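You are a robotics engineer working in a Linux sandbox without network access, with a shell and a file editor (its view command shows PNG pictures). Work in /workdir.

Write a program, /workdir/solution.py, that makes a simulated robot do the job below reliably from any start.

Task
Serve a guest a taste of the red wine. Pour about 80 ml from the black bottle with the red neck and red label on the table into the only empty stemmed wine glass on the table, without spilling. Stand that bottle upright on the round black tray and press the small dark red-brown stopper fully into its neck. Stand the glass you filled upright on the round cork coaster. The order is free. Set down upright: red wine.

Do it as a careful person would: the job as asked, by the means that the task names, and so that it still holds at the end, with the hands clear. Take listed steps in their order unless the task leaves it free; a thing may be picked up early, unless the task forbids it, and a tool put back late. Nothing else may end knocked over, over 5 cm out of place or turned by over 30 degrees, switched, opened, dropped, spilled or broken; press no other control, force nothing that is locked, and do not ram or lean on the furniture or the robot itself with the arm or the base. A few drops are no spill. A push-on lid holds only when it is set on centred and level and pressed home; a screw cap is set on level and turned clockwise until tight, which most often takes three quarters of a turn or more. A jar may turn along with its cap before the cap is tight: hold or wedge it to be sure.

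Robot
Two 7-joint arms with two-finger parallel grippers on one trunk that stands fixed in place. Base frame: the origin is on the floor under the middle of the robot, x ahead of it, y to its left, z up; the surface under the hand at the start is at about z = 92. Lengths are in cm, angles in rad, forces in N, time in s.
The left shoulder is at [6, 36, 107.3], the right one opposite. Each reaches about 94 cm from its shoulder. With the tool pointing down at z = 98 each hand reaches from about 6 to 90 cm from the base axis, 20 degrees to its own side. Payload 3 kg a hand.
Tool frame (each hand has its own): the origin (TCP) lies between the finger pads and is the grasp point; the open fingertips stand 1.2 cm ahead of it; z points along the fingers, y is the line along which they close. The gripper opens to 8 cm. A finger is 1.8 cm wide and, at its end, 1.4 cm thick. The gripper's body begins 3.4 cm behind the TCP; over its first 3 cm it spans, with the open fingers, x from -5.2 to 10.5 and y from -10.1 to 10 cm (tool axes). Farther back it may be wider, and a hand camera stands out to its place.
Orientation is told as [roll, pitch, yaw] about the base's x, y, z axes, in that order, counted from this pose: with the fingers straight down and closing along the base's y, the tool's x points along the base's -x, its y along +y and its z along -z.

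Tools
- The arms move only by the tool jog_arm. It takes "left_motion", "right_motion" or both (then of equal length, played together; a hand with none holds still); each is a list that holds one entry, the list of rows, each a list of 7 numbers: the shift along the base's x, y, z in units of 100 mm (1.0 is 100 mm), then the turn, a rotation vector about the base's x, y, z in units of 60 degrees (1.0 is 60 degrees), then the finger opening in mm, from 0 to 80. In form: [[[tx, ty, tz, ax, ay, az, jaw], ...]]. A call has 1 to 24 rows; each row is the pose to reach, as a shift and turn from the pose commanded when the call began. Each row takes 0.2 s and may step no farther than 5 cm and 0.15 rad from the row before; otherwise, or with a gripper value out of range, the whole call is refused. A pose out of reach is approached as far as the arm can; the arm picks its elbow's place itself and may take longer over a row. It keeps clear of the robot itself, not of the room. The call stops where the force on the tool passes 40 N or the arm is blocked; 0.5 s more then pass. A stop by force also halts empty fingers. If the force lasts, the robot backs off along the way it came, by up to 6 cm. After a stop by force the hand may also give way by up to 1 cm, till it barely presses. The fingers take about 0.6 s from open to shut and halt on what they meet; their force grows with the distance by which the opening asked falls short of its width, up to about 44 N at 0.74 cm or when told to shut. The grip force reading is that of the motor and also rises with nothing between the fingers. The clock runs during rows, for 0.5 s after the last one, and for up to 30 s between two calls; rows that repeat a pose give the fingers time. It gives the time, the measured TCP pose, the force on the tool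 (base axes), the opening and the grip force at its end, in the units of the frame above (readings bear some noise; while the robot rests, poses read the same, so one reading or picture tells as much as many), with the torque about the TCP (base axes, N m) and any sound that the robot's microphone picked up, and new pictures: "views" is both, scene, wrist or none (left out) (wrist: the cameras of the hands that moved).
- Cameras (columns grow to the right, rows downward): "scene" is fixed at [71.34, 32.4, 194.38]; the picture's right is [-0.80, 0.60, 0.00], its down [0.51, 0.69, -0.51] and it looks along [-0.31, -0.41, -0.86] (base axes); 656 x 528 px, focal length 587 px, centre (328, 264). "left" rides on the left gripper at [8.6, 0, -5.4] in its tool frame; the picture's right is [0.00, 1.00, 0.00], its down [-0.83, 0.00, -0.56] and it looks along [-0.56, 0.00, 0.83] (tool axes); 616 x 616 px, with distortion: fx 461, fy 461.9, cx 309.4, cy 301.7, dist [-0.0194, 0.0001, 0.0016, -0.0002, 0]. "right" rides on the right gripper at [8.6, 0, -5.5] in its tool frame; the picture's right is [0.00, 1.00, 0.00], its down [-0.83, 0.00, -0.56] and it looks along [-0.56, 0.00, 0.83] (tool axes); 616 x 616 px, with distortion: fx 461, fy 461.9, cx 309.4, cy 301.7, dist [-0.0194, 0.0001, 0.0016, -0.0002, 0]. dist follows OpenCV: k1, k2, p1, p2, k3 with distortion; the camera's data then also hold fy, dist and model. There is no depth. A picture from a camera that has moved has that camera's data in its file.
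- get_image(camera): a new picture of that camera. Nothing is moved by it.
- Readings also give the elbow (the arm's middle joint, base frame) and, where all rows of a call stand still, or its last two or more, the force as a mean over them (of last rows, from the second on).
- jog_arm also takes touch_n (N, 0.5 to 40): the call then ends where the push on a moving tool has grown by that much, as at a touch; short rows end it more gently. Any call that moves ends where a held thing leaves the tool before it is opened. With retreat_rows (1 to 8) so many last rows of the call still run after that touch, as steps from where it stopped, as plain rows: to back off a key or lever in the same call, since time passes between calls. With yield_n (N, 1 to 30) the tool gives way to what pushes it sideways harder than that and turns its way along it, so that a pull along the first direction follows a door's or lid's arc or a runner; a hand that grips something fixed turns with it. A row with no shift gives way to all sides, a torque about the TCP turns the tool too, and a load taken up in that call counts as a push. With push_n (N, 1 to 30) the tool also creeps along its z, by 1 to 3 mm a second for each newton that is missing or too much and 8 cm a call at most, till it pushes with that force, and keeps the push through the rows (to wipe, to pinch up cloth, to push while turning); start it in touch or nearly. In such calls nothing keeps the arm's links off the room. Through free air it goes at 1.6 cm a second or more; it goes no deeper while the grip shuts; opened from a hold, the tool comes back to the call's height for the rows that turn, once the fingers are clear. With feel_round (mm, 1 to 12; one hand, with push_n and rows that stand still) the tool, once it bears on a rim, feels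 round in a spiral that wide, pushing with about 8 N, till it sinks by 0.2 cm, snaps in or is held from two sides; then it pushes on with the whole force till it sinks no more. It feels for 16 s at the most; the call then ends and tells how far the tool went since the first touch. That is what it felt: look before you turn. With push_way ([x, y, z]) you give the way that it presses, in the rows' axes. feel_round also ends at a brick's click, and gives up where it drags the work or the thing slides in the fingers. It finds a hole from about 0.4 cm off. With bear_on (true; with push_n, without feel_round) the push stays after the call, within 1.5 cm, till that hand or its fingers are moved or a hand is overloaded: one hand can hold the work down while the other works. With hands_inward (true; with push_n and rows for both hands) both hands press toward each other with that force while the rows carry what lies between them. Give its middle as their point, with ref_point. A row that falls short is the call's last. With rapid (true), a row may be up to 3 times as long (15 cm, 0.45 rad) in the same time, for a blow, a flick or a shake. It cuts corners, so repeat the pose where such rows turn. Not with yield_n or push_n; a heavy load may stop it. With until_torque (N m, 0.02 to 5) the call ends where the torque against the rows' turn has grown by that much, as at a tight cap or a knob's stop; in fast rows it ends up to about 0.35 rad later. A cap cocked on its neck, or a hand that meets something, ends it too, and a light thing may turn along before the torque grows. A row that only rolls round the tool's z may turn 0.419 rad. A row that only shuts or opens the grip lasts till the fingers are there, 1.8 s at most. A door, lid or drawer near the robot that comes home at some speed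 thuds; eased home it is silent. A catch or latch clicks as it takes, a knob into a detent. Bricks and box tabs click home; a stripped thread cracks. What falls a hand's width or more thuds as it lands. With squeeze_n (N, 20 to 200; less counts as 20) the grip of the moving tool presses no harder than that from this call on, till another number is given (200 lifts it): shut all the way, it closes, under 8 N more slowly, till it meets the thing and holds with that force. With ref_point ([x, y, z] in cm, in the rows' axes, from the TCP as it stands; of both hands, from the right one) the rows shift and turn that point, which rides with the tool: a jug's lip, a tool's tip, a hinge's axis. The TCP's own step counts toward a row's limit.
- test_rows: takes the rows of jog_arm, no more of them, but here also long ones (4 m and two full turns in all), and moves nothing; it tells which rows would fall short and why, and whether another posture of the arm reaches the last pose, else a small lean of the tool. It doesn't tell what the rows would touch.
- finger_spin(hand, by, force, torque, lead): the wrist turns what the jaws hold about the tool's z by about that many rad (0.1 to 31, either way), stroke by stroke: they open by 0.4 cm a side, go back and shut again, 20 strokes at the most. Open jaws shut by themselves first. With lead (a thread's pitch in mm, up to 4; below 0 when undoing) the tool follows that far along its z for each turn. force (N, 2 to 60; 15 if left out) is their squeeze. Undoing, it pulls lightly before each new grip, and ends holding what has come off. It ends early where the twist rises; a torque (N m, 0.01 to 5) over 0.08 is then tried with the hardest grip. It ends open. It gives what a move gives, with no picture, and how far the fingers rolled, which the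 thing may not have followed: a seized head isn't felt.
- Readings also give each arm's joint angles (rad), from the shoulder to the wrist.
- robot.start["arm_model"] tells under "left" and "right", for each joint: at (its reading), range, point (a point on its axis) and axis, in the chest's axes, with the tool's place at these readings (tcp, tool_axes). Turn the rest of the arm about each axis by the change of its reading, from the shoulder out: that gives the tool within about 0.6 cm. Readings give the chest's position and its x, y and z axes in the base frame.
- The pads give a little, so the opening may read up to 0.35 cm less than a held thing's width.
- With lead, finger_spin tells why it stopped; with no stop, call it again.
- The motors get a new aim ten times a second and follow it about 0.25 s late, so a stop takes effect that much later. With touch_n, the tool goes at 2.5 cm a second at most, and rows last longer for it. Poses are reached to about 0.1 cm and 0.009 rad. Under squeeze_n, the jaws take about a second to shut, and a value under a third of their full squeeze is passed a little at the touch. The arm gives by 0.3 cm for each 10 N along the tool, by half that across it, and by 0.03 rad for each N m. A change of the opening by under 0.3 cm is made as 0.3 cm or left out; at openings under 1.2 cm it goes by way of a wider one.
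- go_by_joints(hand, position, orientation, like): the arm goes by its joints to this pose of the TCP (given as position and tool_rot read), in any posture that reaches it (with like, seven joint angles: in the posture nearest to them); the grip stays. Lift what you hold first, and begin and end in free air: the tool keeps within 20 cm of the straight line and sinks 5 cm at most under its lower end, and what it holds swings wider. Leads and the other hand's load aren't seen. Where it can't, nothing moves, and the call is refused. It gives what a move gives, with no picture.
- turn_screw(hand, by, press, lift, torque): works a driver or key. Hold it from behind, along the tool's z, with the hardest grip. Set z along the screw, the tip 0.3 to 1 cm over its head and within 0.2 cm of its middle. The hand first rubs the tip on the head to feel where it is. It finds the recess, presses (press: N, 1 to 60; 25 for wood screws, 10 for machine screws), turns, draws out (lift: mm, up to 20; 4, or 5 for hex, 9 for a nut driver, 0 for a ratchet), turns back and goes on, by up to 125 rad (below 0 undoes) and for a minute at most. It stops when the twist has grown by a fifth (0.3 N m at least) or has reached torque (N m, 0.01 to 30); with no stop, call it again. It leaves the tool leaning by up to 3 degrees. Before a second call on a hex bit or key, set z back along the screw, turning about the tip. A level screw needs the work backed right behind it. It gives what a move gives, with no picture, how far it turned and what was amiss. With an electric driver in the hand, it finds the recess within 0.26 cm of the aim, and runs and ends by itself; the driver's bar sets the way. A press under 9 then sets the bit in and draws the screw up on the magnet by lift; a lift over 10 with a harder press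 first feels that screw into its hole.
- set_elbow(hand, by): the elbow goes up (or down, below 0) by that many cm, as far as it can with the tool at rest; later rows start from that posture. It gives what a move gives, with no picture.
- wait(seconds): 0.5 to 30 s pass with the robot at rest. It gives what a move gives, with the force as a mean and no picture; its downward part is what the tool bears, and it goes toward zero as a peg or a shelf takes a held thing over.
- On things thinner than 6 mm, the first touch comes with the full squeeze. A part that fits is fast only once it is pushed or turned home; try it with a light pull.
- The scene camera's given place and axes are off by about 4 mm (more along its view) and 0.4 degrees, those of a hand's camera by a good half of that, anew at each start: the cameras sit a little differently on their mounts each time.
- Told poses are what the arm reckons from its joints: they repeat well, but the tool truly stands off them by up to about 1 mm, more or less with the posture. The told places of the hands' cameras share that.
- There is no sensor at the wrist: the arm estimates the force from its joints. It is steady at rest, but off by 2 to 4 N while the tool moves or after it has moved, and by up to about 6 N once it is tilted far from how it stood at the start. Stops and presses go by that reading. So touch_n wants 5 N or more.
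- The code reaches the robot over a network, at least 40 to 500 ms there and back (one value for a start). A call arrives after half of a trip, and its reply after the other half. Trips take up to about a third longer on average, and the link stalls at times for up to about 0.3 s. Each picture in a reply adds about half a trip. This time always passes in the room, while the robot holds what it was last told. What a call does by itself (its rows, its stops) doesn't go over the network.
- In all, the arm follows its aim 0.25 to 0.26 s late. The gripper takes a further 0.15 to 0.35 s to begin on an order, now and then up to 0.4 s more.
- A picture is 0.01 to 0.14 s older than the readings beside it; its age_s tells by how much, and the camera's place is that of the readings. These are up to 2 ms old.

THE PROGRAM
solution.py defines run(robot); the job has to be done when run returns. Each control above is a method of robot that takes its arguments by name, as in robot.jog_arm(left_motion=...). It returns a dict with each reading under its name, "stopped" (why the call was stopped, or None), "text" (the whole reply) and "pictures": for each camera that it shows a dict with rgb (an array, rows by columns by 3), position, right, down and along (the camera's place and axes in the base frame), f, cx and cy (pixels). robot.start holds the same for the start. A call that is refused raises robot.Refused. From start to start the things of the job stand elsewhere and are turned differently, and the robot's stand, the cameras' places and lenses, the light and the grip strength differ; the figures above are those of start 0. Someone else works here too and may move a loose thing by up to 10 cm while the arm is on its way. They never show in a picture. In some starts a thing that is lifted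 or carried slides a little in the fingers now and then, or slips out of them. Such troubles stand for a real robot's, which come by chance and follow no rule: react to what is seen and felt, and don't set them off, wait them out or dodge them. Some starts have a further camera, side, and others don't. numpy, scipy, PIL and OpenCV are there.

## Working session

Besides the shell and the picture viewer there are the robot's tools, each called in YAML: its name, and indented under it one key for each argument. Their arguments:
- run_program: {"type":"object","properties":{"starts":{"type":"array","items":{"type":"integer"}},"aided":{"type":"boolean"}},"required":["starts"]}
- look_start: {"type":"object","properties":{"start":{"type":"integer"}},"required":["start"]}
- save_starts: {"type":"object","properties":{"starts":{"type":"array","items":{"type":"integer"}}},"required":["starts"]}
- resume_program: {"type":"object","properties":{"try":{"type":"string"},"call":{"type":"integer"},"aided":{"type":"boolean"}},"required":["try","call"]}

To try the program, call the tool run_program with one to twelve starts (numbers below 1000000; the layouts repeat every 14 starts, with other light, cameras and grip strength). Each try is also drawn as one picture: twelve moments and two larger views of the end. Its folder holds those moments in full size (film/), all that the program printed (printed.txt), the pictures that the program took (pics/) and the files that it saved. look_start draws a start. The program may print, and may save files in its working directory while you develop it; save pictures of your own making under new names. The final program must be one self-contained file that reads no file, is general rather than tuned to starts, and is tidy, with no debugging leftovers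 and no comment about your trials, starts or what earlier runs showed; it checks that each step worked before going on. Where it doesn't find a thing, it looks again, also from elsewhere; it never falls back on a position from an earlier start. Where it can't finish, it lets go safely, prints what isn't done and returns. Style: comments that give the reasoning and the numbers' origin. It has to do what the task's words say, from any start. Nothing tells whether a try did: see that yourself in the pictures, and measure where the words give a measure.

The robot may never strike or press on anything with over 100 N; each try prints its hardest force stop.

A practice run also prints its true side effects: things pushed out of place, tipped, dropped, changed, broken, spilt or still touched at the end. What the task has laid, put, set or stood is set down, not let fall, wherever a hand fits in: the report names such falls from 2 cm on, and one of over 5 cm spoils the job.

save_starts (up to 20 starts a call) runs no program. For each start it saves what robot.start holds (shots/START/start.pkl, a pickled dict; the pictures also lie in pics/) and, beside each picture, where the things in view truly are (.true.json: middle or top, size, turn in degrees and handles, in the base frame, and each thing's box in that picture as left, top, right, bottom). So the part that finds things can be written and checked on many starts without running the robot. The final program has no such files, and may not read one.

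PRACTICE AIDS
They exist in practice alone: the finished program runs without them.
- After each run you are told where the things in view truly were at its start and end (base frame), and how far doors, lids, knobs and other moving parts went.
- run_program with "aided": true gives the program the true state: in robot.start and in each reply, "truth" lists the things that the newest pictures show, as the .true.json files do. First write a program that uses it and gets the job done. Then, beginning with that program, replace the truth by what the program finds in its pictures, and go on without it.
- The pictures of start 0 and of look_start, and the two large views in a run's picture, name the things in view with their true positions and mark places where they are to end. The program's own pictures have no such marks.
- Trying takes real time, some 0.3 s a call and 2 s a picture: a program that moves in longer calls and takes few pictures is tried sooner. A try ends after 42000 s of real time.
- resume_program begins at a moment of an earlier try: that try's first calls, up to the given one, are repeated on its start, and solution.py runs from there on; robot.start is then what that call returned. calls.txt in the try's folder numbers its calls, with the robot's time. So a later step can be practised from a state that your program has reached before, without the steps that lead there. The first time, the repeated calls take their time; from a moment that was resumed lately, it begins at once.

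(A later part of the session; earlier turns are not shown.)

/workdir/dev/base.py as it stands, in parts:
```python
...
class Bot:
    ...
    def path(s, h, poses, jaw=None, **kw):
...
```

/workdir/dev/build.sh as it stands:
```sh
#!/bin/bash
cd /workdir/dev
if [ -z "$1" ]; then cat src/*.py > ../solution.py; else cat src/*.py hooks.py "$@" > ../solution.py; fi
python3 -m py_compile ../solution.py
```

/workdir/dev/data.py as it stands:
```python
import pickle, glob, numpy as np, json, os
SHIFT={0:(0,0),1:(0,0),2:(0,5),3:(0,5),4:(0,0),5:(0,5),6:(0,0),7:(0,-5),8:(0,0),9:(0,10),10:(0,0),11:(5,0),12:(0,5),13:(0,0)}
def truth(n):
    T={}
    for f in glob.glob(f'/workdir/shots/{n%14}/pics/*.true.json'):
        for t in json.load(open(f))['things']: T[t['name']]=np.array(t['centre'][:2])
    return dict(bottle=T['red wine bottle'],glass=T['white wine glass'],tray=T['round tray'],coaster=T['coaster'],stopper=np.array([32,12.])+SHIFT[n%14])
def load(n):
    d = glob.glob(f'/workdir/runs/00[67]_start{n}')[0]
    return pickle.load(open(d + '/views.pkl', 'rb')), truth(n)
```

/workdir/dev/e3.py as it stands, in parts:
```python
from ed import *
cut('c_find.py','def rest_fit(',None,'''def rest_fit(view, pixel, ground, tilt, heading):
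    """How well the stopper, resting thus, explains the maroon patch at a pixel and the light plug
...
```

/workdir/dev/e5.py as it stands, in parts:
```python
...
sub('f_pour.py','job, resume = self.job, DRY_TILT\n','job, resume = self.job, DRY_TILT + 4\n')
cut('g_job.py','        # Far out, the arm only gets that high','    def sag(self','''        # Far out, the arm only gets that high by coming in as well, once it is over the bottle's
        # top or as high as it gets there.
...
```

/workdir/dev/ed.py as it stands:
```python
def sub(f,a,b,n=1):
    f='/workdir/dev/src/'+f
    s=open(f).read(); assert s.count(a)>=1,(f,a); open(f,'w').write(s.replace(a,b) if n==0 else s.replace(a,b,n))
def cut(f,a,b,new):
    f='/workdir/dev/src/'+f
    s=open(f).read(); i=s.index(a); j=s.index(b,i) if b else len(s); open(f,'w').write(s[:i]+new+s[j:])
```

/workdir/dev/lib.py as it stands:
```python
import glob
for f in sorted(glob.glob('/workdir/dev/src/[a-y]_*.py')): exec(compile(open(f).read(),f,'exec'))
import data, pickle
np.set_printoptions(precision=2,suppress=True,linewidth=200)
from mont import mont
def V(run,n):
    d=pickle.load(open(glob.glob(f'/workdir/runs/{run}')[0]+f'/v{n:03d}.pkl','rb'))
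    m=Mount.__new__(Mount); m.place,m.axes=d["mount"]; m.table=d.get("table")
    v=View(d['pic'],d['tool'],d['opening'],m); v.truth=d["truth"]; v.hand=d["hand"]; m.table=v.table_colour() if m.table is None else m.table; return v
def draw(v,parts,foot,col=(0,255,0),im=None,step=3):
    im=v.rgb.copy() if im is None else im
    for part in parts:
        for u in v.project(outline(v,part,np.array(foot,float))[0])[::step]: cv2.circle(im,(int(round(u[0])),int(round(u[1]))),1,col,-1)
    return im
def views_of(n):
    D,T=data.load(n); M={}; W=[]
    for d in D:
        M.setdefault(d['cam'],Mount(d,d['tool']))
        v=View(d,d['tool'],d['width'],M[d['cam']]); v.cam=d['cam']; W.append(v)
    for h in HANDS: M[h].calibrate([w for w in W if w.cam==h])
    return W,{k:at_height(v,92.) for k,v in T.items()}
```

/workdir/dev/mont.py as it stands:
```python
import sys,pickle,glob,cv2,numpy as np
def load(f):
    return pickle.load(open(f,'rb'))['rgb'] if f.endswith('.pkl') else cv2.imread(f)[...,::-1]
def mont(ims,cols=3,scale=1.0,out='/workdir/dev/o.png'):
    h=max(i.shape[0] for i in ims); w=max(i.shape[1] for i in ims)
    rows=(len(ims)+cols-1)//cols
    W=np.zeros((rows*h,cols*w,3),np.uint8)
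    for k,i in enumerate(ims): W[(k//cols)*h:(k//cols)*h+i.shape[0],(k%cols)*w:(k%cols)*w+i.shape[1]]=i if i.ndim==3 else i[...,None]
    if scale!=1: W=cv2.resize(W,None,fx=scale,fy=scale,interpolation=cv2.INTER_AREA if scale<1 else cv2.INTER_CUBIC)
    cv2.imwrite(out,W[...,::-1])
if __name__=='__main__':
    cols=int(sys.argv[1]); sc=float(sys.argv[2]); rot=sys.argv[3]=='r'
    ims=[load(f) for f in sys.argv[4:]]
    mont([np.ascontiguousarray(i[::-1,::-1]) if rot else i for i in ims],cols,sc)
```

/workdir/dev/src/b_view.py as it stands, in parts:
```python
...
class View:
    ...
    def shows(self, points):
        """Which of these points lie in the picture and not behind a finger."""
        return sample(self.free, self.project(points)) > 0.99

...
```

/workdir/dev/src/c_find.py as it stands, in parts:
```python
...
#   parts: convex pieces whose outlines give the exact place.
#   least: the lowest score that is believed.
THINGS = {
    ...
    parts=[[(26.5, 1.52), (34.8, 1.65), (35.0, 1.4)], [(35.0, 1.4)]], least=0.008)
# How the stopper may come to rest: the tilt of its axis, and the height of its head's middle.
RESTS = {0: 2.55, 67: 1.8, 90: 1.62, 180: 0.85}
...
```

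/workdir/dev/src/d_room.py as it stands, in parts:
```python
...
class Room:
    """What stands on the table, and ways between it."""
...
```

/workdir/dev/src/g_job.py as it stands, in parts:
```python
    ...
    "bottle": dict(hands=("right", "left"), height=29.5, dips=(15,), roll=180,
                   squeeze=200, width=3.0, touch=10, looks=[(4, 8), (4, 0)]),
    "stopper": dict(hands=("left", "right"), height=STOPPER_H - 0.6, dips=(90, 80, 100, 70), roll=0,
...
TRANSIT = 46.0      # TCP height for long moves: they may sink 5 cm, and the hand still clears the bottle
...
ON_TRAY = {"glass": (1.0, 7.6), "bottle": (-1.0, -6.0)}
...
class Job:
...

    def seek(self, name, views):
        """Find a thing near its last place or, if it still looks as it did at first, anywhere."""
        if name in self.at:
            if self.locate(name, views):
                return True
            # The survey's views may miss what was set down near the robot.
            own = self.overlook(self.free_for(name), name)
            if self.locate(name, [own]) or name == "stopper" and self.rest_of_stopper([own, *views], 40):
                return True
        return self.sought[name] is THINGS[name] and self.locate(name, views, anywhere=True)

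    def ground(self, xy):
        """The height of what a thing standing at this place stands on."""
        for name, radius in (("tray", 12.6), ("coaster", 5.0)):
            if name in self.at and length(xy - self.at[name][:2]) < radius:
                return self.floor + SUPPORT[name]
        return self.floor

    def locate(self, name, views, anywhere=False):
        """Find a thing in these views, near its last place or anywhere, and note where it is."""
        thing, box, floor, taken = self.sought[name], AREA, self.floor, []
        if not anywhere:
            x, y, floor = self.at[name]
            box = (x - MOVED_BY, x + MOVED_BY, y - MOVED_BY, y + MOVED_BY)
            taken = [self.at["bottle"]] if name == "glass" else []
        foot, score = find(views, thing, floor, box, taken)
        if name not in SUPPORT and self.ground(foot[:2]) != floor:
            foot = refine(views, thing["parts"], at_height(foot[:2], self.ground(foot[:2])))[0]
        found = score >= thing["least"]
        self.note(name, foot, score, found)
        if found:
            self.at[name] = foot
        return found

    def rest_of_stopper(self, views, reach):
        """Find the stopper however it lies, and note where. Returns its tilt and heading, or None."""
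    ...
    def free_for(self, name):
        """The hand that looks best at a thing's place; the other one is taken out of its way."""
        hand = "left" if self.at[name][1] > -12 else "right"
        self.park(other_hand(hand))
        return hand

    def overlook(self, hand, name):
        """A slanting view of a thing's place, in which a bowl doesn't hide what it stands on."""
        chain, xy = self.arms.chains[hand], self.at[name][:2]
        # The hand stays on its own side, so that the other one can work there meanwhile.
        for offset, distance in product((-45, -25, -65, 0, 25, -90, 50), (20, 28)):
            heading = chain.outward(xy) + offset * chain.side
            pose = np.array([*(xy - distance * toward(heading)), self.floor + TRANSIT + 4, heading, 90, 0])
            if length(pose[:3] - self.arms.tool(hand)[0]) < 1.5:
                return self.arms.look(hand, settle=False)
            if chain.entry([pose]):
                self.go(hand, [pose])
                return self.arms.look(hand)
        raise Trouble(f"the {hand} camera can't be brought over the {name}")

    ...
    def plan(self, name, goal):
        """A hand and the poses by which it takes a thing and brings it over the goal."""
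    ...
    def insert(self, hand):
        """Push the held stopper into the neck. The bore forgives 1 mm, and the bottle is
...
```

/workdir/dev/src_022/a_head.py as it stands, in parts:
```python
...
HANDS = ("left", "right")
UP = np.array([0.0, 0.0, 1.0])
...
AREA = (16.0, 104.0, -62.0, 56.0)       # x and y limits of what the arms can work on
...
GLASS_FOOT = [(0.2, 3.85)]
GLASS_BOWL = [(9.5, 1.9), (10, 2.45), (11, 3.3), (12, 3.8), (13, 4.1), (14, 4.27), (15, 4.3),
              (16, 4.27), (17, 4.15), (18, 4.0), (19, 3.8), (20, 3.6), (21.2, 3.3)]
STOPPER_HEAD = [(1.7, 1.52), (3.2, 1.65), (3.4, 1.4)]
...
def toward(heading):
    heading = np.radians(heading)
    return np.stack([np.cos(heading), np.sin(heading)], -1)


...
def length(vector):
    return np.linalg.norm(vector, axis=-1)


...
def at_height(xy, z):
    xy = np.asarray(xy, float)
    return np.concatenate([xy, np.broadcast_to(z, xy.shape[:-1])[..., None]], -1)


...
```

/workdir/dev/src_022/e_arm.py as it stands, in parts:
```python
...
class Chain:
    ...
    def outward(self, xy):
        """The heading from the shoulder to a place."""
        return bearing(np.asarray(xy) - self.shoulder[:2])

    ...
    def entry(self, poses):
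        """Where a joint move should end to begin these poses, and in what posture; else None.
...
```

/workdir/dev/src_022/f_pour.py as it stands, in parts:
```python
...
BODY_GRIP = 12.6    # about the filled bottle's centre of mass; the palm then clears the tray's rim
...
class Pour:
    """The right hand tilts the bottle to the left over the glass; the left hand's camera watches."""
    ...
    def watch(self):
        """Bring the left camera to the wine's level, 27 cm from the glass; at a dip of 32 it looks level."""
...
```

```bash
cd /workdir/dev; cat > /tmp/e2.py <<'EOF'
import sys; sys.path.insert(0,'/workdir/dev')
from ed import *
cut('c_find.py','''#   least: the lowest''','''# How the stopper may come''','''#   least: the lowest score that is believed; it lies between those of the thing and of its likes.
THINGS = {
    "tray": dict(
        marks=[("grey", 0.4, 0, 12, 1), ("wood", 2.4, 12.5, 14, 0), ("round", 2.4, 14.1, 14.5, 1)],
        parts=[[(2.4, 14.5)]], least=0.08),
    "coaster": dict(
        marks=[("bright", 0.6, 0, 4.6, 1), ("bright", 0.6, 5.4, 6.4, 0), ("round", 0.6, 4.8, 5.2, 1)],
        parts=[[(0, 5.0), (0.6, 5.0)]], least=0.07),
    "stopper": dict(
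        marks=[("maroon", 3.4, 0, 1.3, 1), ("maroon", 2.6, 2.6, 3.4, 0), ("round", 3.4, 1.45, 1.75, 1)],
        parts=[STOPPER_HEAD, STOPPER_HEAD[2:]], least=0.08),
    # The black mouth tells the red neck from a glass of red wine. It stands so high that
    # few of a survey's views show it, which lowers its score there.
    "bottle": dict(
        marks=[("red", 28.6, 0, 0.7, 1), ("red", 30.4, 0, 0.7, 1), ("red", 29.5, 4.0, 5.0, 0),
               ("wood", 18, 0, 2.5, 0), ("dark", 33.3, 0, 0.9, 1), ("round", 33.3, 1.3, 1.7, 1)],
        parts=[[(26.5, 1.52), (33.0, 1.56)], [(32.85, 1.6)], [(33.3, 0.95)]], least=0.012, least_in_survey=0.003),
    "glass": dict(
        marks=[("round", 21.2, 3.15, 3.35, 1), ("round", 0.2, 3.7, 3.95, 1),
               ("wood", 11.5, 0, 2.5, 1), ("red", 11.5, 0, 2.5, 0)],
        parts=[[(21.2, 3.25)], GLASS_BOWL, GLASS_FOOT], least=0.009),
}
# On the tray, grey shows through the bowl as well as wood, and the foot hardly shows.
MOVED_GLASS = dict(
    marks=[("round", 21.2, 3.15, 3.35, 1), ("round", 14, 4.15, 4.55, 1),
           ("dark", 11.5, 0, 2.5, 0), ("red", 11.5, 0, 2.5, 0)],
    parts=THINGS["glass"]["parts"], least=0.014)
STOPPERED_BOTTLE = dict(
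    marks=[("red", 28.6, 0, 0.7, 1), ("red", 29.5, 4.0, 5.0, 0),
           ("maroon", 35.0, 0, 1.3, 1), ("round", 35.0, 1.45, 1.75, 1)],
    parts=[[(26.5, 1.52), (34.8, 1.65), (35.0, 1.4)], [(35.0, 1.4)]], least=0.008)
''')
cut('g_job.py','''    def seek(self''','''    def ground(self''','''    def seek(self, name, views):
        """Find a thing anywhere if it still looks as it did at first, else near its last place."""
        if self.locate(name, views, anywhere=self.sought[name] is THINGS[name]):
            return True
        if name not in self.at:
            return False
        # The survey's views may miss what was set down near the robot.
        own = self.overlook(self.free_for(name), name)
        return self.locate(name, [own]) or name == "stopper" and self.rest_of_stopper([own, *views], 40)

''')
sub('g_job.py','''        found = score >= thing["least"]''','''        found = score >= (thing.get("least_in_survey", thing["least"]) if anywhere else thing["least"])''')
sub('g_job.py','''looks=[(4, 8), (4, 0)]''','''looks=[(13, 9), (4, 0)]''')
sub('g_job.py','''        for offset, distance in product((-45, -25, -65, 0, 25, -90, 50), (20, 28)):
            heading = chain.outward(xy) + offset * chain.side
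            pose = np.array([*(xy - distance * toward(heading)), self.floor + TRANSIT + 4, heading, 90, 0])
''','''        # What is too far for fingers that point down is seen from farther back, with lifted ones.
        for dip, offset, distance in product((90, 70), (-45, -25, -65, 0, 25, -90, 50), (20, 28)):
            heading, back = chain.outward(xy) + offset * chain.side, distance + 0.6 * (90 - dip)
            pose = np.array([*(xy - back * toward(heading)), self.floor + TRANSIT + 4, heading, dip, 0])
''')
EOF
python3 /tmp/e2.py && python3 t25.py > /tmp/t25_after2.txt 2>&1; diff <(sed 's/ [0-9.]*s//g' /tmp/t25_after.txt) <(sed 's/ [0-9.]*s//g' /tmp/t25_after2.txt) && echo same; grep -n "" data.py | head -40; ls ../runs | sed 's/_start.*//' | uniq -c | tail -30
```

```text
1,14c1,14
<  0 | r d15 -30>-30 q3 0.0 q5-1.3 c 0.0 | l d60   0>  0 q3 0.0 q5-0.0 c 0.0 | l d90  15> 15 q3 0.0 q5 0.0 c 0.1 | l d60 -15> 15 q3-0.1 q5 0.1 c 0.0 | r d15 -30>-30 q3-0.0 q5-1.3 c 0.0
<  1 | l d35  30> 30 q3 0.1 q5-0.7 c 0.0 | r d15 -30>-30 q3-0.0 q5-1.3 c 0.0 | l d90  15> 15 q3 0.0 q5 0.0 c 0.2 | l d60 -15> 15 q3-0.1 q5 0.1 c 0.0 | r d15 -30>-30 q3-0.0 q5-1.3 c 0.0
<  2 | l d45  15> 30 q3 0.0 q5-0.3 c 0.5 | r d15 -30>-30 q3-0.0 q5-1.3 c 0.0 | l d100  15> 15 q3-0.0 q5 0.0 c 0.4 | l d60 -15> 15 q3-0.1 q5 0.1 c 0.0 | r d15 -30>-30 q3-0.0 q5-1.3 c 0.0
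<  3 | l d45  15> 30 q3 0.0 q5-0.3 c 0.0 | r d15 -30>-30 q3 0.0 q5-1.3 c 2.0 | l d100  15> 15 q3-0.0 q5 0.0 c 0.4 | l d60 -15> 30 q3-0.1 q5 0.1 c 0.0 | r d15 -30>-30 q3-0.0 q5-1.3 c 0.0
<  4 | r d60 -15>-15 q3-0.3 q5-0.1 c 0.0 | r d15 -45>-30 q3 0.1 q5-1.3 c 0.0 | l d90  30> 15 q3 0.0 q5 0.0 c 0.2 | l d60 -15> 15 q3-0.1 q5 0.1 c 0.0 | r d15 -30>-30 q3-0.0 q5-1.3 c 0.0
<  5 | l d60  15> 15 q3 0.0 q5-0.2 c 0.0 | r d15 -45>-30 q3-0.0 q5-1.2 c 3.8 | l d100  30> 15 q3-0.0 q5 0.1 c 1.3 | l d75 -15> 15 q3-0.0 q5 0.1 c 1.2 | r d15 -30>-30 q3-0.0 q5-1.3 c 0.0
<  6 | l d60  15> 15 q3 0.0 q5-0.2 c 0.0 | r d15 -30>-30 q3-0.0 q5-1.3 c 0.0 | l d90  15> 15 q3 0.0 q5 0.0 c 0.2 | l d60 -15> 15 q3-0.1 q5 0.1 c 0.0 | r d15 -30>-30 q3-0.0 q5-1.3 c 0.0
<  7 | l d45   0> 30 q3 0.3 q5-0.2 c 0.0 | r d15 -30>-30 q3-0.0 q5-1.2 c 0.6 | l d90  15> 15 q3 0.1 q5 0.0 c 0.0 | l d45 -30> 15 q3-1.1 q5-0.2 c 0.0 | r d15 -30>-30 q3-0.0 q5-1.3 c 0.0
<  8 | l d45  15> 30 q3 0.1 q5-0.3 c 0.0 | r d15 -30>-30 q3-0.0 q5-1.3 c 0.0 | l d90  15> 15 q3 0.0 q5 0.0 c 0.0 | l d75 -15> 30 q3-0.0 q5 0.1 c 0.5 | r d15 -30>-30 q3-0.0 q5-1.3 c 0.0
<  9 | l d45  15> 30 q3 0.0 q5-0.3 c 0.3 | r d15  30> 30 q3-0.1 q5 1.2 c 0.5 | l d100  15> 15 q3-0.0 q5 0.0 c 0.4 | l d75  60> 15 q3 0.0 q5-0.2 c 1.1 | r d15 -30>-30 q3 0.0 q5-1.3 c 0.0
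< 10 | r d15 -30>-30 q3 0.0 q5-1.3 c 0.0 | l d60  15>  0 q3 0.0 q5-0.2 c 0.0 | l d90  15> 15 q3 0.0 q5 0.0 c 0.2 | l d60 -15> 15 q3-0.1 q5 0.1 c 0.0 | r d15 -30>-30 q3-0.0 q5-1.3 c 0.0
< 11 | l d35  15> 30 q3 0.3 q5-0.5 c 0.0 | r d15 -30>-30 q3-0.0 q5-1.3 c 0.0 | l d90  15> 15 q3 0.0 q5 0.0 c 0.2 | l d45 -30> 15 q3-0.8 q5-0.2 c 0.0 | r d15 -30>-30 q3-0.0 q5-1.3 c 0.0
< 12 | l d60  15> 15 q3 0.0 q5-0.2 c 0.0 | r d15 -30>-30 q3-0.1 q5-1.3 c 0.0 | l d100  30> 15 q3-0.0 q5 0.1 c 0.4 | l d60 -15>  0 q3-0.1 q5 0.1 c 0.0 | r d15 -30>-30 q3-0.0 q5-1.3 c 0.0
< 13 | r d60 -15>-15 q3-0.2 q5-0.1 c 0.0 | r d15 -45>-30 q3 0.1 q5-1.3 c 0.3 | l d90  15> 15 q3 0.0 q5 0.0 c 0.2 | l d60 -15> 15 q3-0.1 q5 0.1 c 0.0 | r d15 -30>-30 q3-0.0 q5-1.3 c 0.0
---
>  0 | r d15 -30>-30 q3 0.0 q5-1.3 c 0.0 | l d60   0>  0 q3 0.0 q5-0.0 c 0.0 | l d90  15> 15 q3 0.0 q5 0.0 c 0.1 | l d60 -15> 15 q3-0.1 q5 0.1 c 0.0 | r d15 -30>-30 q3 0.0 q5-1.2 c 0.0
>  1 | l d35  30> 30 q3 0.1 q5-0.7 c 0.0 | r d15 -30>-30 q3 0.0 q5-1.3 c 0.0 | l d90  15> 15 q3 0.0 q5 0.0 c 0.2 | l d60 -15> 15 q3-0.1 q5 0.1 c 0.0 | r d15 -30>-30 q3 0.0 q5-1.3 c 0.0
>  2 | l d45  15> 30 q3 0.0 q5-0.3 c 0.5 | r d15 -30>-30 q3-0.0 q5-1.3 c 0.0 | l d100  15> 15 q3-0.0 q5 0.0 c 0.4 | l d60 -15> 15 q3-0.1 q5 0.1 c 0.0 | r d15 -30>-30 q3 0.0 q5-1.3 c 0.0
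>  3 | l d45  15> 30 q3 0.0 q5-0.3 c 0.0 | r d15 -30>-30 q3 0.0 q5-1.3 c 2.0 | l d100  15> 15 q3-0.0 q5 0.0 c 0.4 | l d60 -15> 30 q3-0.1 q5 0.1 c 0.0 | r d15 -30>-30 q3 0.0 q5-1.3 c 0.0
>  4 | r d60 -15>-15 q3-0.3 q5-0.1 c 0.0 | r d15 -45>-30 q3 0.1 q5-1.3 c 0.0 | l d90  30> 15 q3 0.0 q5 0.0 c 0.2 | l d60 -15> 15 q3-0.1 q5 0.1 c 0.0 | r d15 -30>-30 q3 0.0 q5-1.3 c 0.0
>  5 | l d60  15> 15 q3 0.0 q5-0.2 c 0.0 | r d15 -45>-30 q3-0.1 q5-1.3 c 3.8 | l d100  30> 15 q3-0.0 q5 0.1 c 1.3 | l d75 -15> 15 q3-0.0 q5 0.1 c 1.2 | r d15 -30>-30 q3 0.0 q5-1.3 c 0.0
>  6 | l d60  15> 15 q3 0.0 q5-0.2 c 0.0 | r d15 -30>-30 q3 0.0 q5-1.3 c 0.0 | l d90  15> 15 q3 0.0 q5 0.0 c 0.2 | l d60 -15> 15 q3-0.1 q5 0.1 c 0.0 | r d15 -30>-30 q3 0.0 q5-1.3 c 0.0
>  7 | l d45   0> 30 q3 0.3 q5-0.2 c 0.0 | r d15 -30>-30 q3 0.0 q5-1.3 c 0.6 | l d90  15> 15 q3 0.1 q5 0.0 c 0.0 | l d45 -30> 15 q3-1.1 q5-0.2 c 0.0 | r d15 -30>-30 q3 0.0 q5-1.3 c 0.0
>  8 | l d45  15> 30 q3 0.1 q5-0.3 c 0.0 | r d15 -30>-30 q3 0.0 q5-1.3 c 0.0 | l d90  15> 15 q3 0.0 q5 0.0 c 0.0 | l d75 -15> 30 q3-0.0 q5 0.1 c 0.5 | r d15 -30>-30 q3 0.0 q5-1.3 c 0.0
>  9 | l d45  15> 30 q3 0.0 q5-0.3 c 0.3 | r d15  30> 30 q3-0.1 q5 1.3 c 0.5 | l d100  15> 15 q3-0.0 q5 0.0 c 0.4 | l d75  60> 15 q3 0.0 q5-0.2 c 1.1 | r d15 -30>-30 q3 0.0 q5-1.3 c 0.0
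> 10 | r d15 -30>-30 q3 0.0 q5-1.3 c 0.0 | l d60  15>  0 q3 0.0 q5-0.2 c 0.0 | l d90  15> 15 q3 0.0 q5 0.0 c 0.2 | l d60 -15> 15 q3-0.1 q5 0.1 c 0.0 | r d15 -30>-30 q3 0.0 q5-1.3 c 0.0
> 11 | l d35  15> 30 q3 0.3 q5-0.5 c 0.0 | r d15 -30>-30 q3-0.0 q5-1.3 c 0.0 | l d90  15> 15 q3 0.0 q5 0.0 c 0.2 | l d45 -30> 15 q3-0.8 q5-0.2 c 0.0 | r d15 -30>-30 q3 0.0 q5-1.3 c 0.0
> 12 | l d60  15> 15 q3 0.0 q5-0.2 c 0.0 | r d15 -30>-30 q3 0.0 q5-1.3 c 0.0 | l d100  30> 15 q3-0.0 q5 0.1 c 0.4 | l d60 -15>  0 q3-0.1 q5 0.1 c 0.0 | r d15 -30>-30 q3 0.0 q5-1.3 c 0.0
> 13 | r d60 -15>-15 q3-0.2 q5-0.1 c 0.0 | r d15 -45>-30 q3 0.1 q5-1.3 c 0.3 | l d90  15> 15 q3 0.0 q5 0.0 c 0.2 | l d60 -15> 15 q3-0.1 q5 0.1 c 0.0 | r d15 -30>-30 q3 0.0 q5-1.3 c 0.0
1:import pickle, glob, numpy as np, json, os
2:SHIFT={0:(0,0),1:(0,0),2:(0,5),3:(0,5),4:(0,0),5:(0,5),6:(0,0),7:(0,-5),8:(0,0),9:(0,10),10:(0,0),11:(5,0),12:(0,5),13:(0,0)}
3:def truth(n):
4:    T={}
5:    for f in glob.glob(f'/workdir/shots/{n%14}/pics/*.true.json'):
6:        for t in json.load(open(f))['things']: T[t['name']]=np.array(t['centre'][:2])
7:    return dict(bottle=T['red wine bottle'],glass=T['white wine glass'],tray=T['round tray'],coaster=T['coaster'],stopper=np.array([32,12.])+SHIFT[n%14])
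8:def load(n):
9:    d = glob.glob(f'/workdir/runs/00[67]_start{n}')[0]
10:    return pickle.load(open(d + '/views.pkl', 'rb')), truth(n)
      1 002
      1 003
      1 004
      1 005
      4 006
     10 007
      4 008
      1 009
      4 010
      1 011
      6 012
      6 013
      1 014
      1 015
     12 016
     12 017
     12 018
      8 019
      8 020
     12 021
      8 022
      8 023
```

```bash
cd /workdir/dev; cat > t62.py <<'EOF'
from lib import *
import time,sys
from multiprocessing import Pool
s=pickle.load(open('../shots/0/start.pkl','rb'))
class Rb: start=s
R=pickle.load(open('rooms.pkl','rb'))
RAD=dict(glass=4.5,bottle=4,stopper=2,coaster=5,tray=14.5)
def one(a):
    n,victim,ang=a; D,T=R[n]
    j=Job(Rb); j.at=dict(T); j.room=Room.__new__(Room); j.room.at=j.at; j.room.floor=92.; j.room.distance=D; j.room.shoulders={h:j.arms.chains[h].shoulder for h in HANDS}
    j.at[victim]=p=T[victim]+at_height(10*toward(ang),0.)
    if p[0]-RAD[victim]<20.5 or p[0]>96: return
    if D[int(p[0]-AREA[0]),int(p[1]-AREA[2]),3:8].min()<RAD[victim]: return
    if any(length((p-q)[:2])<RAD[k]+RAD[victim]+0.5 for k,q in T.items() if k!=victim): return
    T=dict(j.at); pr=Pour(j); bad=[]
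    def P(name,goal,check):
        if check:
            try: j.plan(name,goal)
            except Trouble: bad.append(name+('2' if 'stopper' not in j.at else ''))
        j.at[name]=goal
    for name,(a,l) in list(ON_TRAY.items())[::-1 if length(T['bottle']-T['glass'])<17 else 1]:
        P(name,T['tray']+at_height(a*toward(pr.heading)+l*toward(pr.heading+90),.4),victim in('glass','bottle','tray'))
    if victim=='tray':
        def pose(back, height=BODY_GRIP): return np.append(j.at["bottle"] + at_height(-back * toward(pr.heading), height), [pr.heading, 0, 180])
        if not j.arms.chains['right'].entry([pose(8, TRANSIT - 4), pose(8), pose(0.5), pr.pose(45), pr.pose(90)]): bad.append('pour')
        j.arms.travel=lambda *a:0; j.arms.follow=lambda *a,**k:0
        try: pr.watch()
        except Trouble: bad.append('watch')
    P('stopper',j.at['bottle']+36.8*UP,victim in('stopper','tray')); del j.at['stopper']
    P('glass',T['coaster']+.6*UP,victim in('coaster','tray')); P('bottle',T['tray']+.4*UP,victim=='tray')
    return n,victim,p[:2].round(),bad
V_=sys.argv[1].split(',')
with Pool(2) as p:
    for r in p.imap(one,[(n,v,a+7*n) for v in V_ for n in R for a in range(0,360,60)]):
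        if r: print(*r,flush=True)
EOF
nohup python3 t62.py stopper,coaster,tray,bottle,glass > t62.out 2>&1 &
./build.sh /dev/null
```

```text
(no output)
```

run_program:
  starts: [42,43,44,45,46,47,48,49,50,51,52,53]

```text
start 42: the program ran to its end; ended at 1285 s after 749 calls; force stops 0; side effects: none; picture: runs/024_start42/film.png
truly, at the start (base frame, cm): red wine bottle middle [71.6, -8.0, 108.6], turned -160.0 degrees; white wine glass middle [73.3, 3.6, 102.6], turned -91.0 degrees; round tray middle [50.3, 2.2, 93.2], turned -88.0 degrees; coaster middle [27.5, -27.7, 92.3], turned 16.0 degrees
truly, at the end (base frame, cm): red wine bottle middle [50.1, 2.5, 109.0], turned -138.0 degrees; white wine glass middle [28.3, -21.8, 103.2], turned -120.0 degrees; round tray middle [50.3, 2.2, 93.2], turned -88.0 degrees; coaster middle [28.1, -21.7, 92.3], turned 16.0 degrees
Trouble: the bottle slid 3.3 cm through the fingers.
Trouble: the left hand lost its hold.
Trouble: the hand met something on its way round the stopper.
Trouble: the left hand lost its hold.
Trouble: the bottle slid 1.7 cm through the fingers.
Trouble: no hand can get at the fallen stopper.
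Trouble: no hand can get at the fallen stopper.
Trouble: no hand can get at the fallen stopper.
Trouble: no hand can get at the fallen stopper.
Trouble: no hand can get at the fallen stopper.
Trouble: the bottle slid 2.2 cm through the fingers.
Not done: pressing the stopper in.

start 43: the program ran to its end; ended at 379 s after 302 calls; force stops 0; side effects: none; picture: runs/024_start43/film.png
truly, at the start (base frame, cm): red wine bottle middle [69.3, -14.4, 108.6], turned 117.0 degrees; white wine glass middle [75.7, 21.6, 102.6], turned 25.0 degrees; round tray middle [53.2, 8.0, 93.2], turned -90.0 degrees; coaster middle [32.8, -33.7, 92.3], turned 66.0 degrees
truly, at the end (base frame, cm): red wine bottle middle [52.9, 8.1, 109.0], turned 143.0 degrees; white wine glass middle [32.8, -33.8, 103.2], turned 28.0 degrees; round tray middle [53.2, 8.0, 93.2], turned -90.0 degrees; coaster middle [32.8, -33.7, 92.3], turned 66.0 degrees
Trouble: the left hand lost its hold.
Served 83 ml.

start 44: the program ran to its end; ended at 367 s after 261 calls; force stops 0; side effects: none; picture: runs/024_start44/film.png
truly, at the start (base frame, cm): red wine bottle middle [72.9, -25.3, 108.6], turned 119.0 degrees; white wine glass middle [75.1, 23.5, 102.6], turned -114.0 degrees; round tray middle [53.3, 13.0, 93.2], turned -90.0 degrees; coaster middle [31.5, -9.4, 92.3], turned 16.0 degrees
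truly, at the end (base frame, cm): red wine bottle middle [53.1, 13.5, 109.0], turned 173.0 degrees; white wine glass middle [31.8, -9.6, 103.2], turned -134.0 degrees; round tray middle [53.2, 13.0, 93.2], turned -90.0 degrees; coaster middle [31.5, -9.4, 92.3], turned 16.0 degrees; red wine stopper middle [53.1, 13.5, 125.6], turned -81.0 degrees
Served 76 ml.

start 45: the program ran to its end; ended at 396 s after 324 calls; force stops 0; side effects: none; picture: runs/024_start45/film.png
truly, at the start (base frame, cm): red wine bottle middle [79.3, -27.3, 108.6], turned 174.0 degrees; white wine glass middle [75.5, 8.1, 102.6], turned -151.0 degrees; round tray middle [53.3, 13.0, 93.2], turned -90.0 degrees; coaster middle [32.0, -29.7, 92.3], turned -23.0 degrees
truly, at the end (base frame, cm): red wine bottle middle [53.4, 13.4, 109.0], turned -127.0 degrees; white wine glass middle [32.0, -29.5, 103.2], turned -155.0 degrees; round tray middle [53.2, 13.0, 93.2], turned -90.0 degrees; coaster middle [32.0, -29.7, 92.3], turned -23.0 degrees
Trouble: the bottle slid 3.2 cm through the fingers.
Served 83 ml.

start 46: the program ran to its end; ended at 510 s after 309 calls; force stops 0; side effects: none; picture: runs/024_start46/film.png
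truly, at the start (base frame, cm): red wine bottle middle [75.7, -30.0, 108.6], turned 93.0 degrees; white wine glass middle [66.1, -11.9, 102.6], turned -97.0 degrees; round tray middle [52.1, 13.6, 93.2], turned -7.0 degrees; coaster middle [32.8, -25.3, 92.3], turned 139.0 degrees; red wine stopper middle [32.0, 12.0, 93.7], turned -90.0 degrees
truly, at the end (base frame, cm): red wine bottle middle [52.4, 13.5, 109.0], turned 152.0 degrees; white wine glass middle [33.0, -25.5, 103.2], turned -86.0 degrees; round tray middle [52.1, 13.6, 93.2], turned -7.0 degrees; coaster middle [32.8, -25.3, 92.3], turned 139.0 degrees
Trouble: the glass isn't to be seen where it was.
Served 74 ml.

start 47: the program ran to its end; ended at 570 s after 350 calls; force stops 0; side effects: none; picture: runs/024_start47/film.png
truly, at the start (base frame, cm): red wine bottle middle [86.4, -24.0, 108.6], turned 18.0 degrees; white wine glass middle [76.3, 19.1, 102.6], turned -9.0 degrees; round tray middle [53.3, 13.0, 93.2], turned -90.0 degrees; coaster middle [29.8, 5.0, 92.3], turned -130.0 degrees
truly, at the end (base frame, cm): red wine bottle middle [53.4, 12.9, 109.0], turned 61.0 degrees; white wine glass middle [29.7, 4.6, 103.2], turned -8.0 degrees; round tray middle [53.2, 13.0, 93.2], turned -90.0 degrees; coaster middle [29.8, 5.0, 92.3], turned -130.0 degrees; red wine stopper middle [53.4, 12.9, 125.6], turned -149.0 degrees
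Trouble: the left hand lost its hold.
Trouble: the left hand lost its hold.
Trouble: the left hand lost its hold.
Served 81 ml.

start 48: the program ran to its end; ended at 405 s after 273 calls; force stops 0; side effects: none; picture: runs/024_start48/film.png
truly, at the start (base frame, cm): red wine bottle middle [66.5, -16.3, 108.6], turned -115.0 degrees; white wine glass middle [74.1, 15.4, 102.6], turned 90.0 degrees; round tray middle [53.3, 8.0, 93.2], turned -90.0 degrees; coaster middle [25.7, -5.0, 92.3], turned -57.0 degrees; dark chocolate middle [52.1, -24.9, 93.3], turned 109.0 degrees; dark chocolate middle [50.9, -27.9, 93.3], turned -157.0 degrees; dark chocolate middle [55.1, -26.1, 93.3], turned 23.0 degrees; dark chocolate middle [53.9, -29.1, 93.3], turned -66.0 degrees; small dish middle [53.0, -27.0, 93.0], turned -90.0 degrees
truly, at the end (base frame, cm): red wine bottle middle [53.3, 8.1, 109.0], turned -90.0 degrees; white wine glass middle [25.7, -5.1, 103.2], turned 73.0 degrees; round tray middle [53.2, 8.0, 93.2], turned -90.0 degrees; coaster middle [25.7, -5.0, 92.3], turned -57.0 degrees; red wine stopper middle [53.3, 8.1, 125.6], turned -79.0 degrees
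Served 80 ml.

start 49: the program ran to its end; ended at 391 s after 262 calls; force stops 0; side effects: none; picture: runs/024_start49/film.png
truly, at the start (base frame, cm): red wine bottle middle [86.1, -34.3, 108.6], turned -3.0 degrees; white wine glass middle [63.9, -18.6, 102.6], turned -97.0 degrees; round tray middle [61.6, 7.7, 93.2], turned -92.0 degrees; coaster middle [37.1, -27.6, 92.3], turned -89.0 degrees; red wine stopper middle [32.0, 7.0, 93.7], turned -90.0 degrees
truly, at the end (base frame, cm): red wine bottle middle [61.2, 8.0, 109.0], turned 60.0 degrees; white wine glass middle [37.1, -27.8, 103.2], turned -43.0 degrees; round tray middle [61.6, 7.7, 93.2], turned -92.0 degrees; coaster middle [37.1, -27.6, 92.3], turned -89.0 degrees
Served 78 ml.

start 50: the program ran to its end; ended at 466 s after 292 calls; force stops 0; side effects: none; picture: runs/024_start50/film.png
truly, at the start (base frame, cm): red wine bottle middle [72.4, -19.7, 108.6], turned 147.0 degrees; white wine glass middle [74.0, 0.4, 102.6], turned -90.0 degrees; round tray middle [52.7, 1.9, 93.2], turned -177.0 degrees; coaster middle [26.9, -30.2, 92.3], turned 35.0 degrees
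truly, at the end (base frame, cm): red wine bottle middle [52.5, 1.7, 109.0], turned 174.0 degrees; white wine glass middle [26.8, -30.2, 103.2], turned -75.0 degrees; round tray middle [52.7, 1.9, 93.2], turned -177.0 degrees; coaster middle [26.9, -30.2, 92.3], turned 35.0 degrees
Trouble: the bottle slid 3.1 cm through the fingers.
Trouble: the bottle slid 1.7 cm through the fingers.
Served 80 ml.

start 51: the program ran to its end; ended at 405 s after 247 calls; force stops 0; side effects: none; picture: runs/024_start51/film.png
truly, at the start (base frame, cm): red wine bottle middle [85.0, -11.7, 108.6], turned 113.0 degrees; white wine glass middle [77.7, 14.5, 102.6], turned -5.0 degrees; round tray middle [55.3, 20.0, 93.2], turned 94.0 degrees; coaster middle [30.2, 4.6, 92.3], turned -132.0 degrees
truly, at the end (base frame, cm): red wine bottle middle [55.1, 20.3, 109.0], turned 118.0 degrees; white wine glass middle [30.3, 4.3, 103.2], turned 36.0 degrees; round tray middle [55.3, 20.0, 93.2], turned 94.0 degrees; coaster middle [30.2, 4.6, 92.3], turned -132.0 degrees; red wine stopper middle [55.1, 20.3, 125.6], turned -67.0 degrees
Served 76 ml.

start 52: the program ran to its end; ended at 408 s after 247 calls; force stops 0; side effects: none; picture: runs/024_start52/film.png
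truly, at the start (base frame, cm): red wine bottle middle [75.0, -1.8, 108.6], turned -163.0 degrees; white wine glass middle [74.5, 10.6, 102.6], turned 169.0 degrees; round tray middle [53.3, 8.0, 93.2], turned -90.0 degrees; coaster middle [25.9, -10.0, 92.3], turned 151.0 degrees; jar lid middle [51.2, 43.3, 98.1], turned -96.0 degrees
truly, at the end (base frame, cm): red wine bottle middle [53.4, 8.1, 109.0], turned -144.0 degrees; white wine glass middle [26.0, -10.2, 103.2], turned 137.0 degrees; round tray middle [53.2, 8.0, 93.2], turned -90.0 degrees; coaster middle [25.9, -10.0, 92.3], turned 151.0 degrees; red wine stopper middle [53.4, 8.1, 125.6], turned -79.0 degrees
Served 83 ml.

start 53: the program ran to its end; ended at 481 s after 268 calls; force stops 0; side effects: none; picture: runs/024_start53/film.png
truly, at the start (base frame, cm): red wine bottle middle [74.7, -23.2, 108.6], turned 151.0 degrees; white wine glass middle [81.2, 1.8, 102.6], turned -96.0 degrees; round tray middle [57.8, 10.2, 93.2], turned -103.0 degrees; coaster middle [32.0, -33.2, 92.3], turned 31.0 degrees
truly, at the end (base frame, cm): red wine bottle middle [58.3, 9.6, 109.0], turned 176.0 degrees; white wine glass middle [32.1, -33.1, 103.2], turned -81.0 degrees; round tray middle [57.8, 10.2, 93.2], turned -104.0 degrees; coaster middle [32.0, -33.2, 92.3], turned 31.0 degrees
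Trouble: the bottle slid 3.1 cm through the fingers.
Served 81 ml.
```

```bash
cd /workdir/runs; grep -n 'STEP\|TROUBLE\| rest \|coaster \[\|stopper \[\| sag \|pushed\|plug' 024_start42/log.txt | cut -c1-150 | head -150; cat ../dev/t62.out | grep -v '\[\]' | head -100; wc -l ../dev/t62.out; pgrep -f t62
```

```text
1:STEP survey 0.0 wall 14:03:01
9:   v006 coaster [ 27.75 -27.74  92.  ] score 0.165 
10:   v006 stopper [32.08 12.04 92.  ] score 0.268 
13:STEP serve 21.7 wall 14:04:10
24:   v011 sag [3.26] score 0.680 
25:TROUBLE the bottle slid 3.3 cm through the fingers
26:STEP let_go 63.1 wall 14:05:09
33:STEP serve 76.6 wall 14:05:25
43:   v016 sag [-0.1] score 0.701 
45:   v017 sag [0.11] score 0.649 
66:   v024 sag [-0.38] score 0.464 
68:   v025 sag [-0.31] score 0.342 
344:STEP stopper 510.0 wall 16:58:45
347:   v152 rest [31.91 11.94 92.    0.    0.  ] score 0.632  true None
349:   v153 stopper [31.83 11.84 92.  ] score 0.418 
351:   v154 stopper [31.91 11.88 92.  ] score 0.323 
353:   v155 stopper [32.   11.91 92.  ] score 0.249 
357:   v156 sag [0.04] score 0.564 
360:TROUBLE the left hand lost its hold
361:STEP let_go 551.6 wall 17:00:31
365:STEP stopper 556.2 wall 17:00:42
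367:   v157 rest [34.58 12.79 92.   67.   20.  ] score 0.658  true None
370:   v158 rest [34.56 12.68 92.   67.   10.  ] score 0.629  true None
372:TROUBLE the hand met something on its way round the stopper
373:STEP let_go 578.8 wall 17:01:39
377:STEP survey 585.7 wall 17:01:55
385:   v163 coaster [ 27.64 -27.71  92.  ] score 0.240 
386:   v163 stopper [34.88 12.6  92.  ] score 0.055 NOT FOUND
388:   v164 stopper [33.99 13.69 92.  ] score 0.076 NOT FOUND
389:   v164 rest [35.66 12.88 92.   90.   20.  ] score 0.703  true None
392:STEP stopper 612.0 wall 17:03:11
393:   v165 rest [35.31 12.77 92.   90.   20.  ] score 0.661  true None
396:   v166 rest [35.38 12.82 92.   90.   20.  ] score 0.786  true None
405:   v167 rest [ 28.24 -15.15  92.    90.   260.  ] score 0.393  true None
409:   v168 rest [ 28.08 -15.07  92.    90.   250.  ] score 0.670  true None
422:   v169 rest [43.02 30.29 92.   67.   20.  ] score 0.694  true None
426:   v170 rest [42.84 30.24 92.   67.   20.  ] score 0.646  true None
435:   v171 rest [ 36.04 -19.89  92.     0.     0.  ] score 0.932  true None
439:   v173 stopper [ 35.97 -20.    92.  ] score 0.337 
441:   v174 stopper [ 36.07 -20.04  92.  ] score 0.243 
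445:   v175 sag [-0.03] score 0.585 
449:   v176 plug [-0.04  0.05 -2.8  -0.06 -0.2 ] score 0.000 
458:   v177 sag [-0.31] score 0.440 
459:   v177 pushed [2.48 0.01] score 0.000 
462:TROUBLE the left hand lost its hold
463:STEP let_go 825.5 wall 17:12:41
467:STEP stopper 830.3 wall 17:12:52
469:   v178 rest [ 39.07   1.79  92.4   67.   310.  ] score 0.617  true None
479:   v182 sag [-0.31] score 0.285 
482:   v183 sag [-0.24] score 0.301 
484:   v184 coaster [ 28.09 -21.74  92.  ] score 0.226 
486:   v185 coaster [ 28.02 -21.78  92.  ] score 0.014 NOT FOUND
491:   v186 coaster [ 27.94 -21.66  92.  ] score 0.324 
503:   v191 sag [1.65] score 0.586 
504:TROUBLE the bottle slid 1.7 cm through the fingers
505:STEP let_go 914.4 wall 17:15:26
512:STEP stopper 926.3 wall 17:15:41
515:   v192 rest [ 39.07   1.66  92.4   67.   310.  ] score 0.661  true None
526:   v197 sag [-0.17] score 0.629 
527:   v198 sag [-0.17] score 0.632 
538:TROUBLE no hand can get at the fallen stopper
539:STEP let_go 978.1 wall 17:16:59
542:STEP survey 981.5 wall 17:17:02
551:   v206 coaster [ 28.03 -21.55  92.  ] score 0.192 
552:   v206 stopper [38.7   3.04 92.4 ] score 0.090 
555:STEP stopper 1002.1 wall 17:17:37
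557:   v207 rest [ 39.04   1.85  92.4   67.   310.  ] score 0.659  true None
558:TROUBLE no hand can get at the fallen stopper
559:STEP let_go 1015.1 wall 17:17:52
562:STEP survey 1018.4 wall 17:17:55
570:   v212 coaster [ 28.21 -21.68  92.  ] score 0.122 
571:   v212 stopper [38.72  3.13 92.4 ] score 0.041 NOT FOUND
573:   v213 stopper [38.95  3.27 92.4 ] score 0.076 NOT FOUND
574:   v213 rest [ 39.01   1.75  92.4   67.   310.  ] score 0.669  true None
580:STEP stopper 1060.0 wall 17:18:58
583:   v215 rest [ 39.15   1.76  92.4   67.   320.  ] score 0.650  true None
584:TROUBLE no hand can get at the fallen stopper
585:STEP let_go 1068.3 wall 17:19:08
588:STEP survey 1071.6 wall 17:19:11
596:   v220 coaster [ 28.09 -21.64  92.  ] score 0.125 
597:   v220 stopper [38.62  2.92 92.4 ] score 0.070 NOT FOUND
599:   v221 stopper [38.76  3.12 92.4 ] score 0.077 NOT FOUND
600:   v221 rest [ 39.32   1.85  92.4   67.   310.  ] score 0.694  true None
605:STEP stopper 1107.6 wall 17:20:09
607:   v223 rest [ 39.09   1.82  92.4   67.   320.  ] score 0.655  true None
608:TROUBLE no hand can get at the fallen stopper
609:STEP let_go 1112.9 wall 17:20:17
612:STEP survey 1116.3 wall 17:20:21
620:   v228 coaster [ 28.09 -21.59  92.  ] score 0.197 
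621:   v228 stopper [39.31  2.41 92.4 ] score 0.091 
627:STEP stopper 1149.9 wall 17:21:29
630:   v230 rest [ 39.09   1.83  92.4   67.   310.  ] score 0.639  true None
631:TROUBLE no hand can get at the fallen stopper
632:STEP let_go 1158.4 wall 17:21:42
635:STEP survey 1161.8 wall 17:21:47
643:   v235 coaster [ 28.12 -21.61  92.  ] score 0.108 
649:STEP deliver 1195.5 wall 17:22:48
660:   v241 sag [2.21] score 0.626 
661:TROUBLE the bottle slid 2.2 cm through the fingers
662:STEP let_go 1223.5 wall 17:23:35
669:STEP deliver 1235.5 wall 17:23:52
679:   v246 sag [-0.24] score 0.616 
680:   v247 sag [-0.24] score 0.619 
693:   v251 coaster [ 28.16 -22.01  92.  ] score 0.472 
3 stopper [34. 27.] ['stopper']
5 stopper [31. 27.] ['stopper']
12 stopper [33. 27.] ['stopper']
8 glass [84. -0.] ['glass']
209 ../dev/t62.out
```

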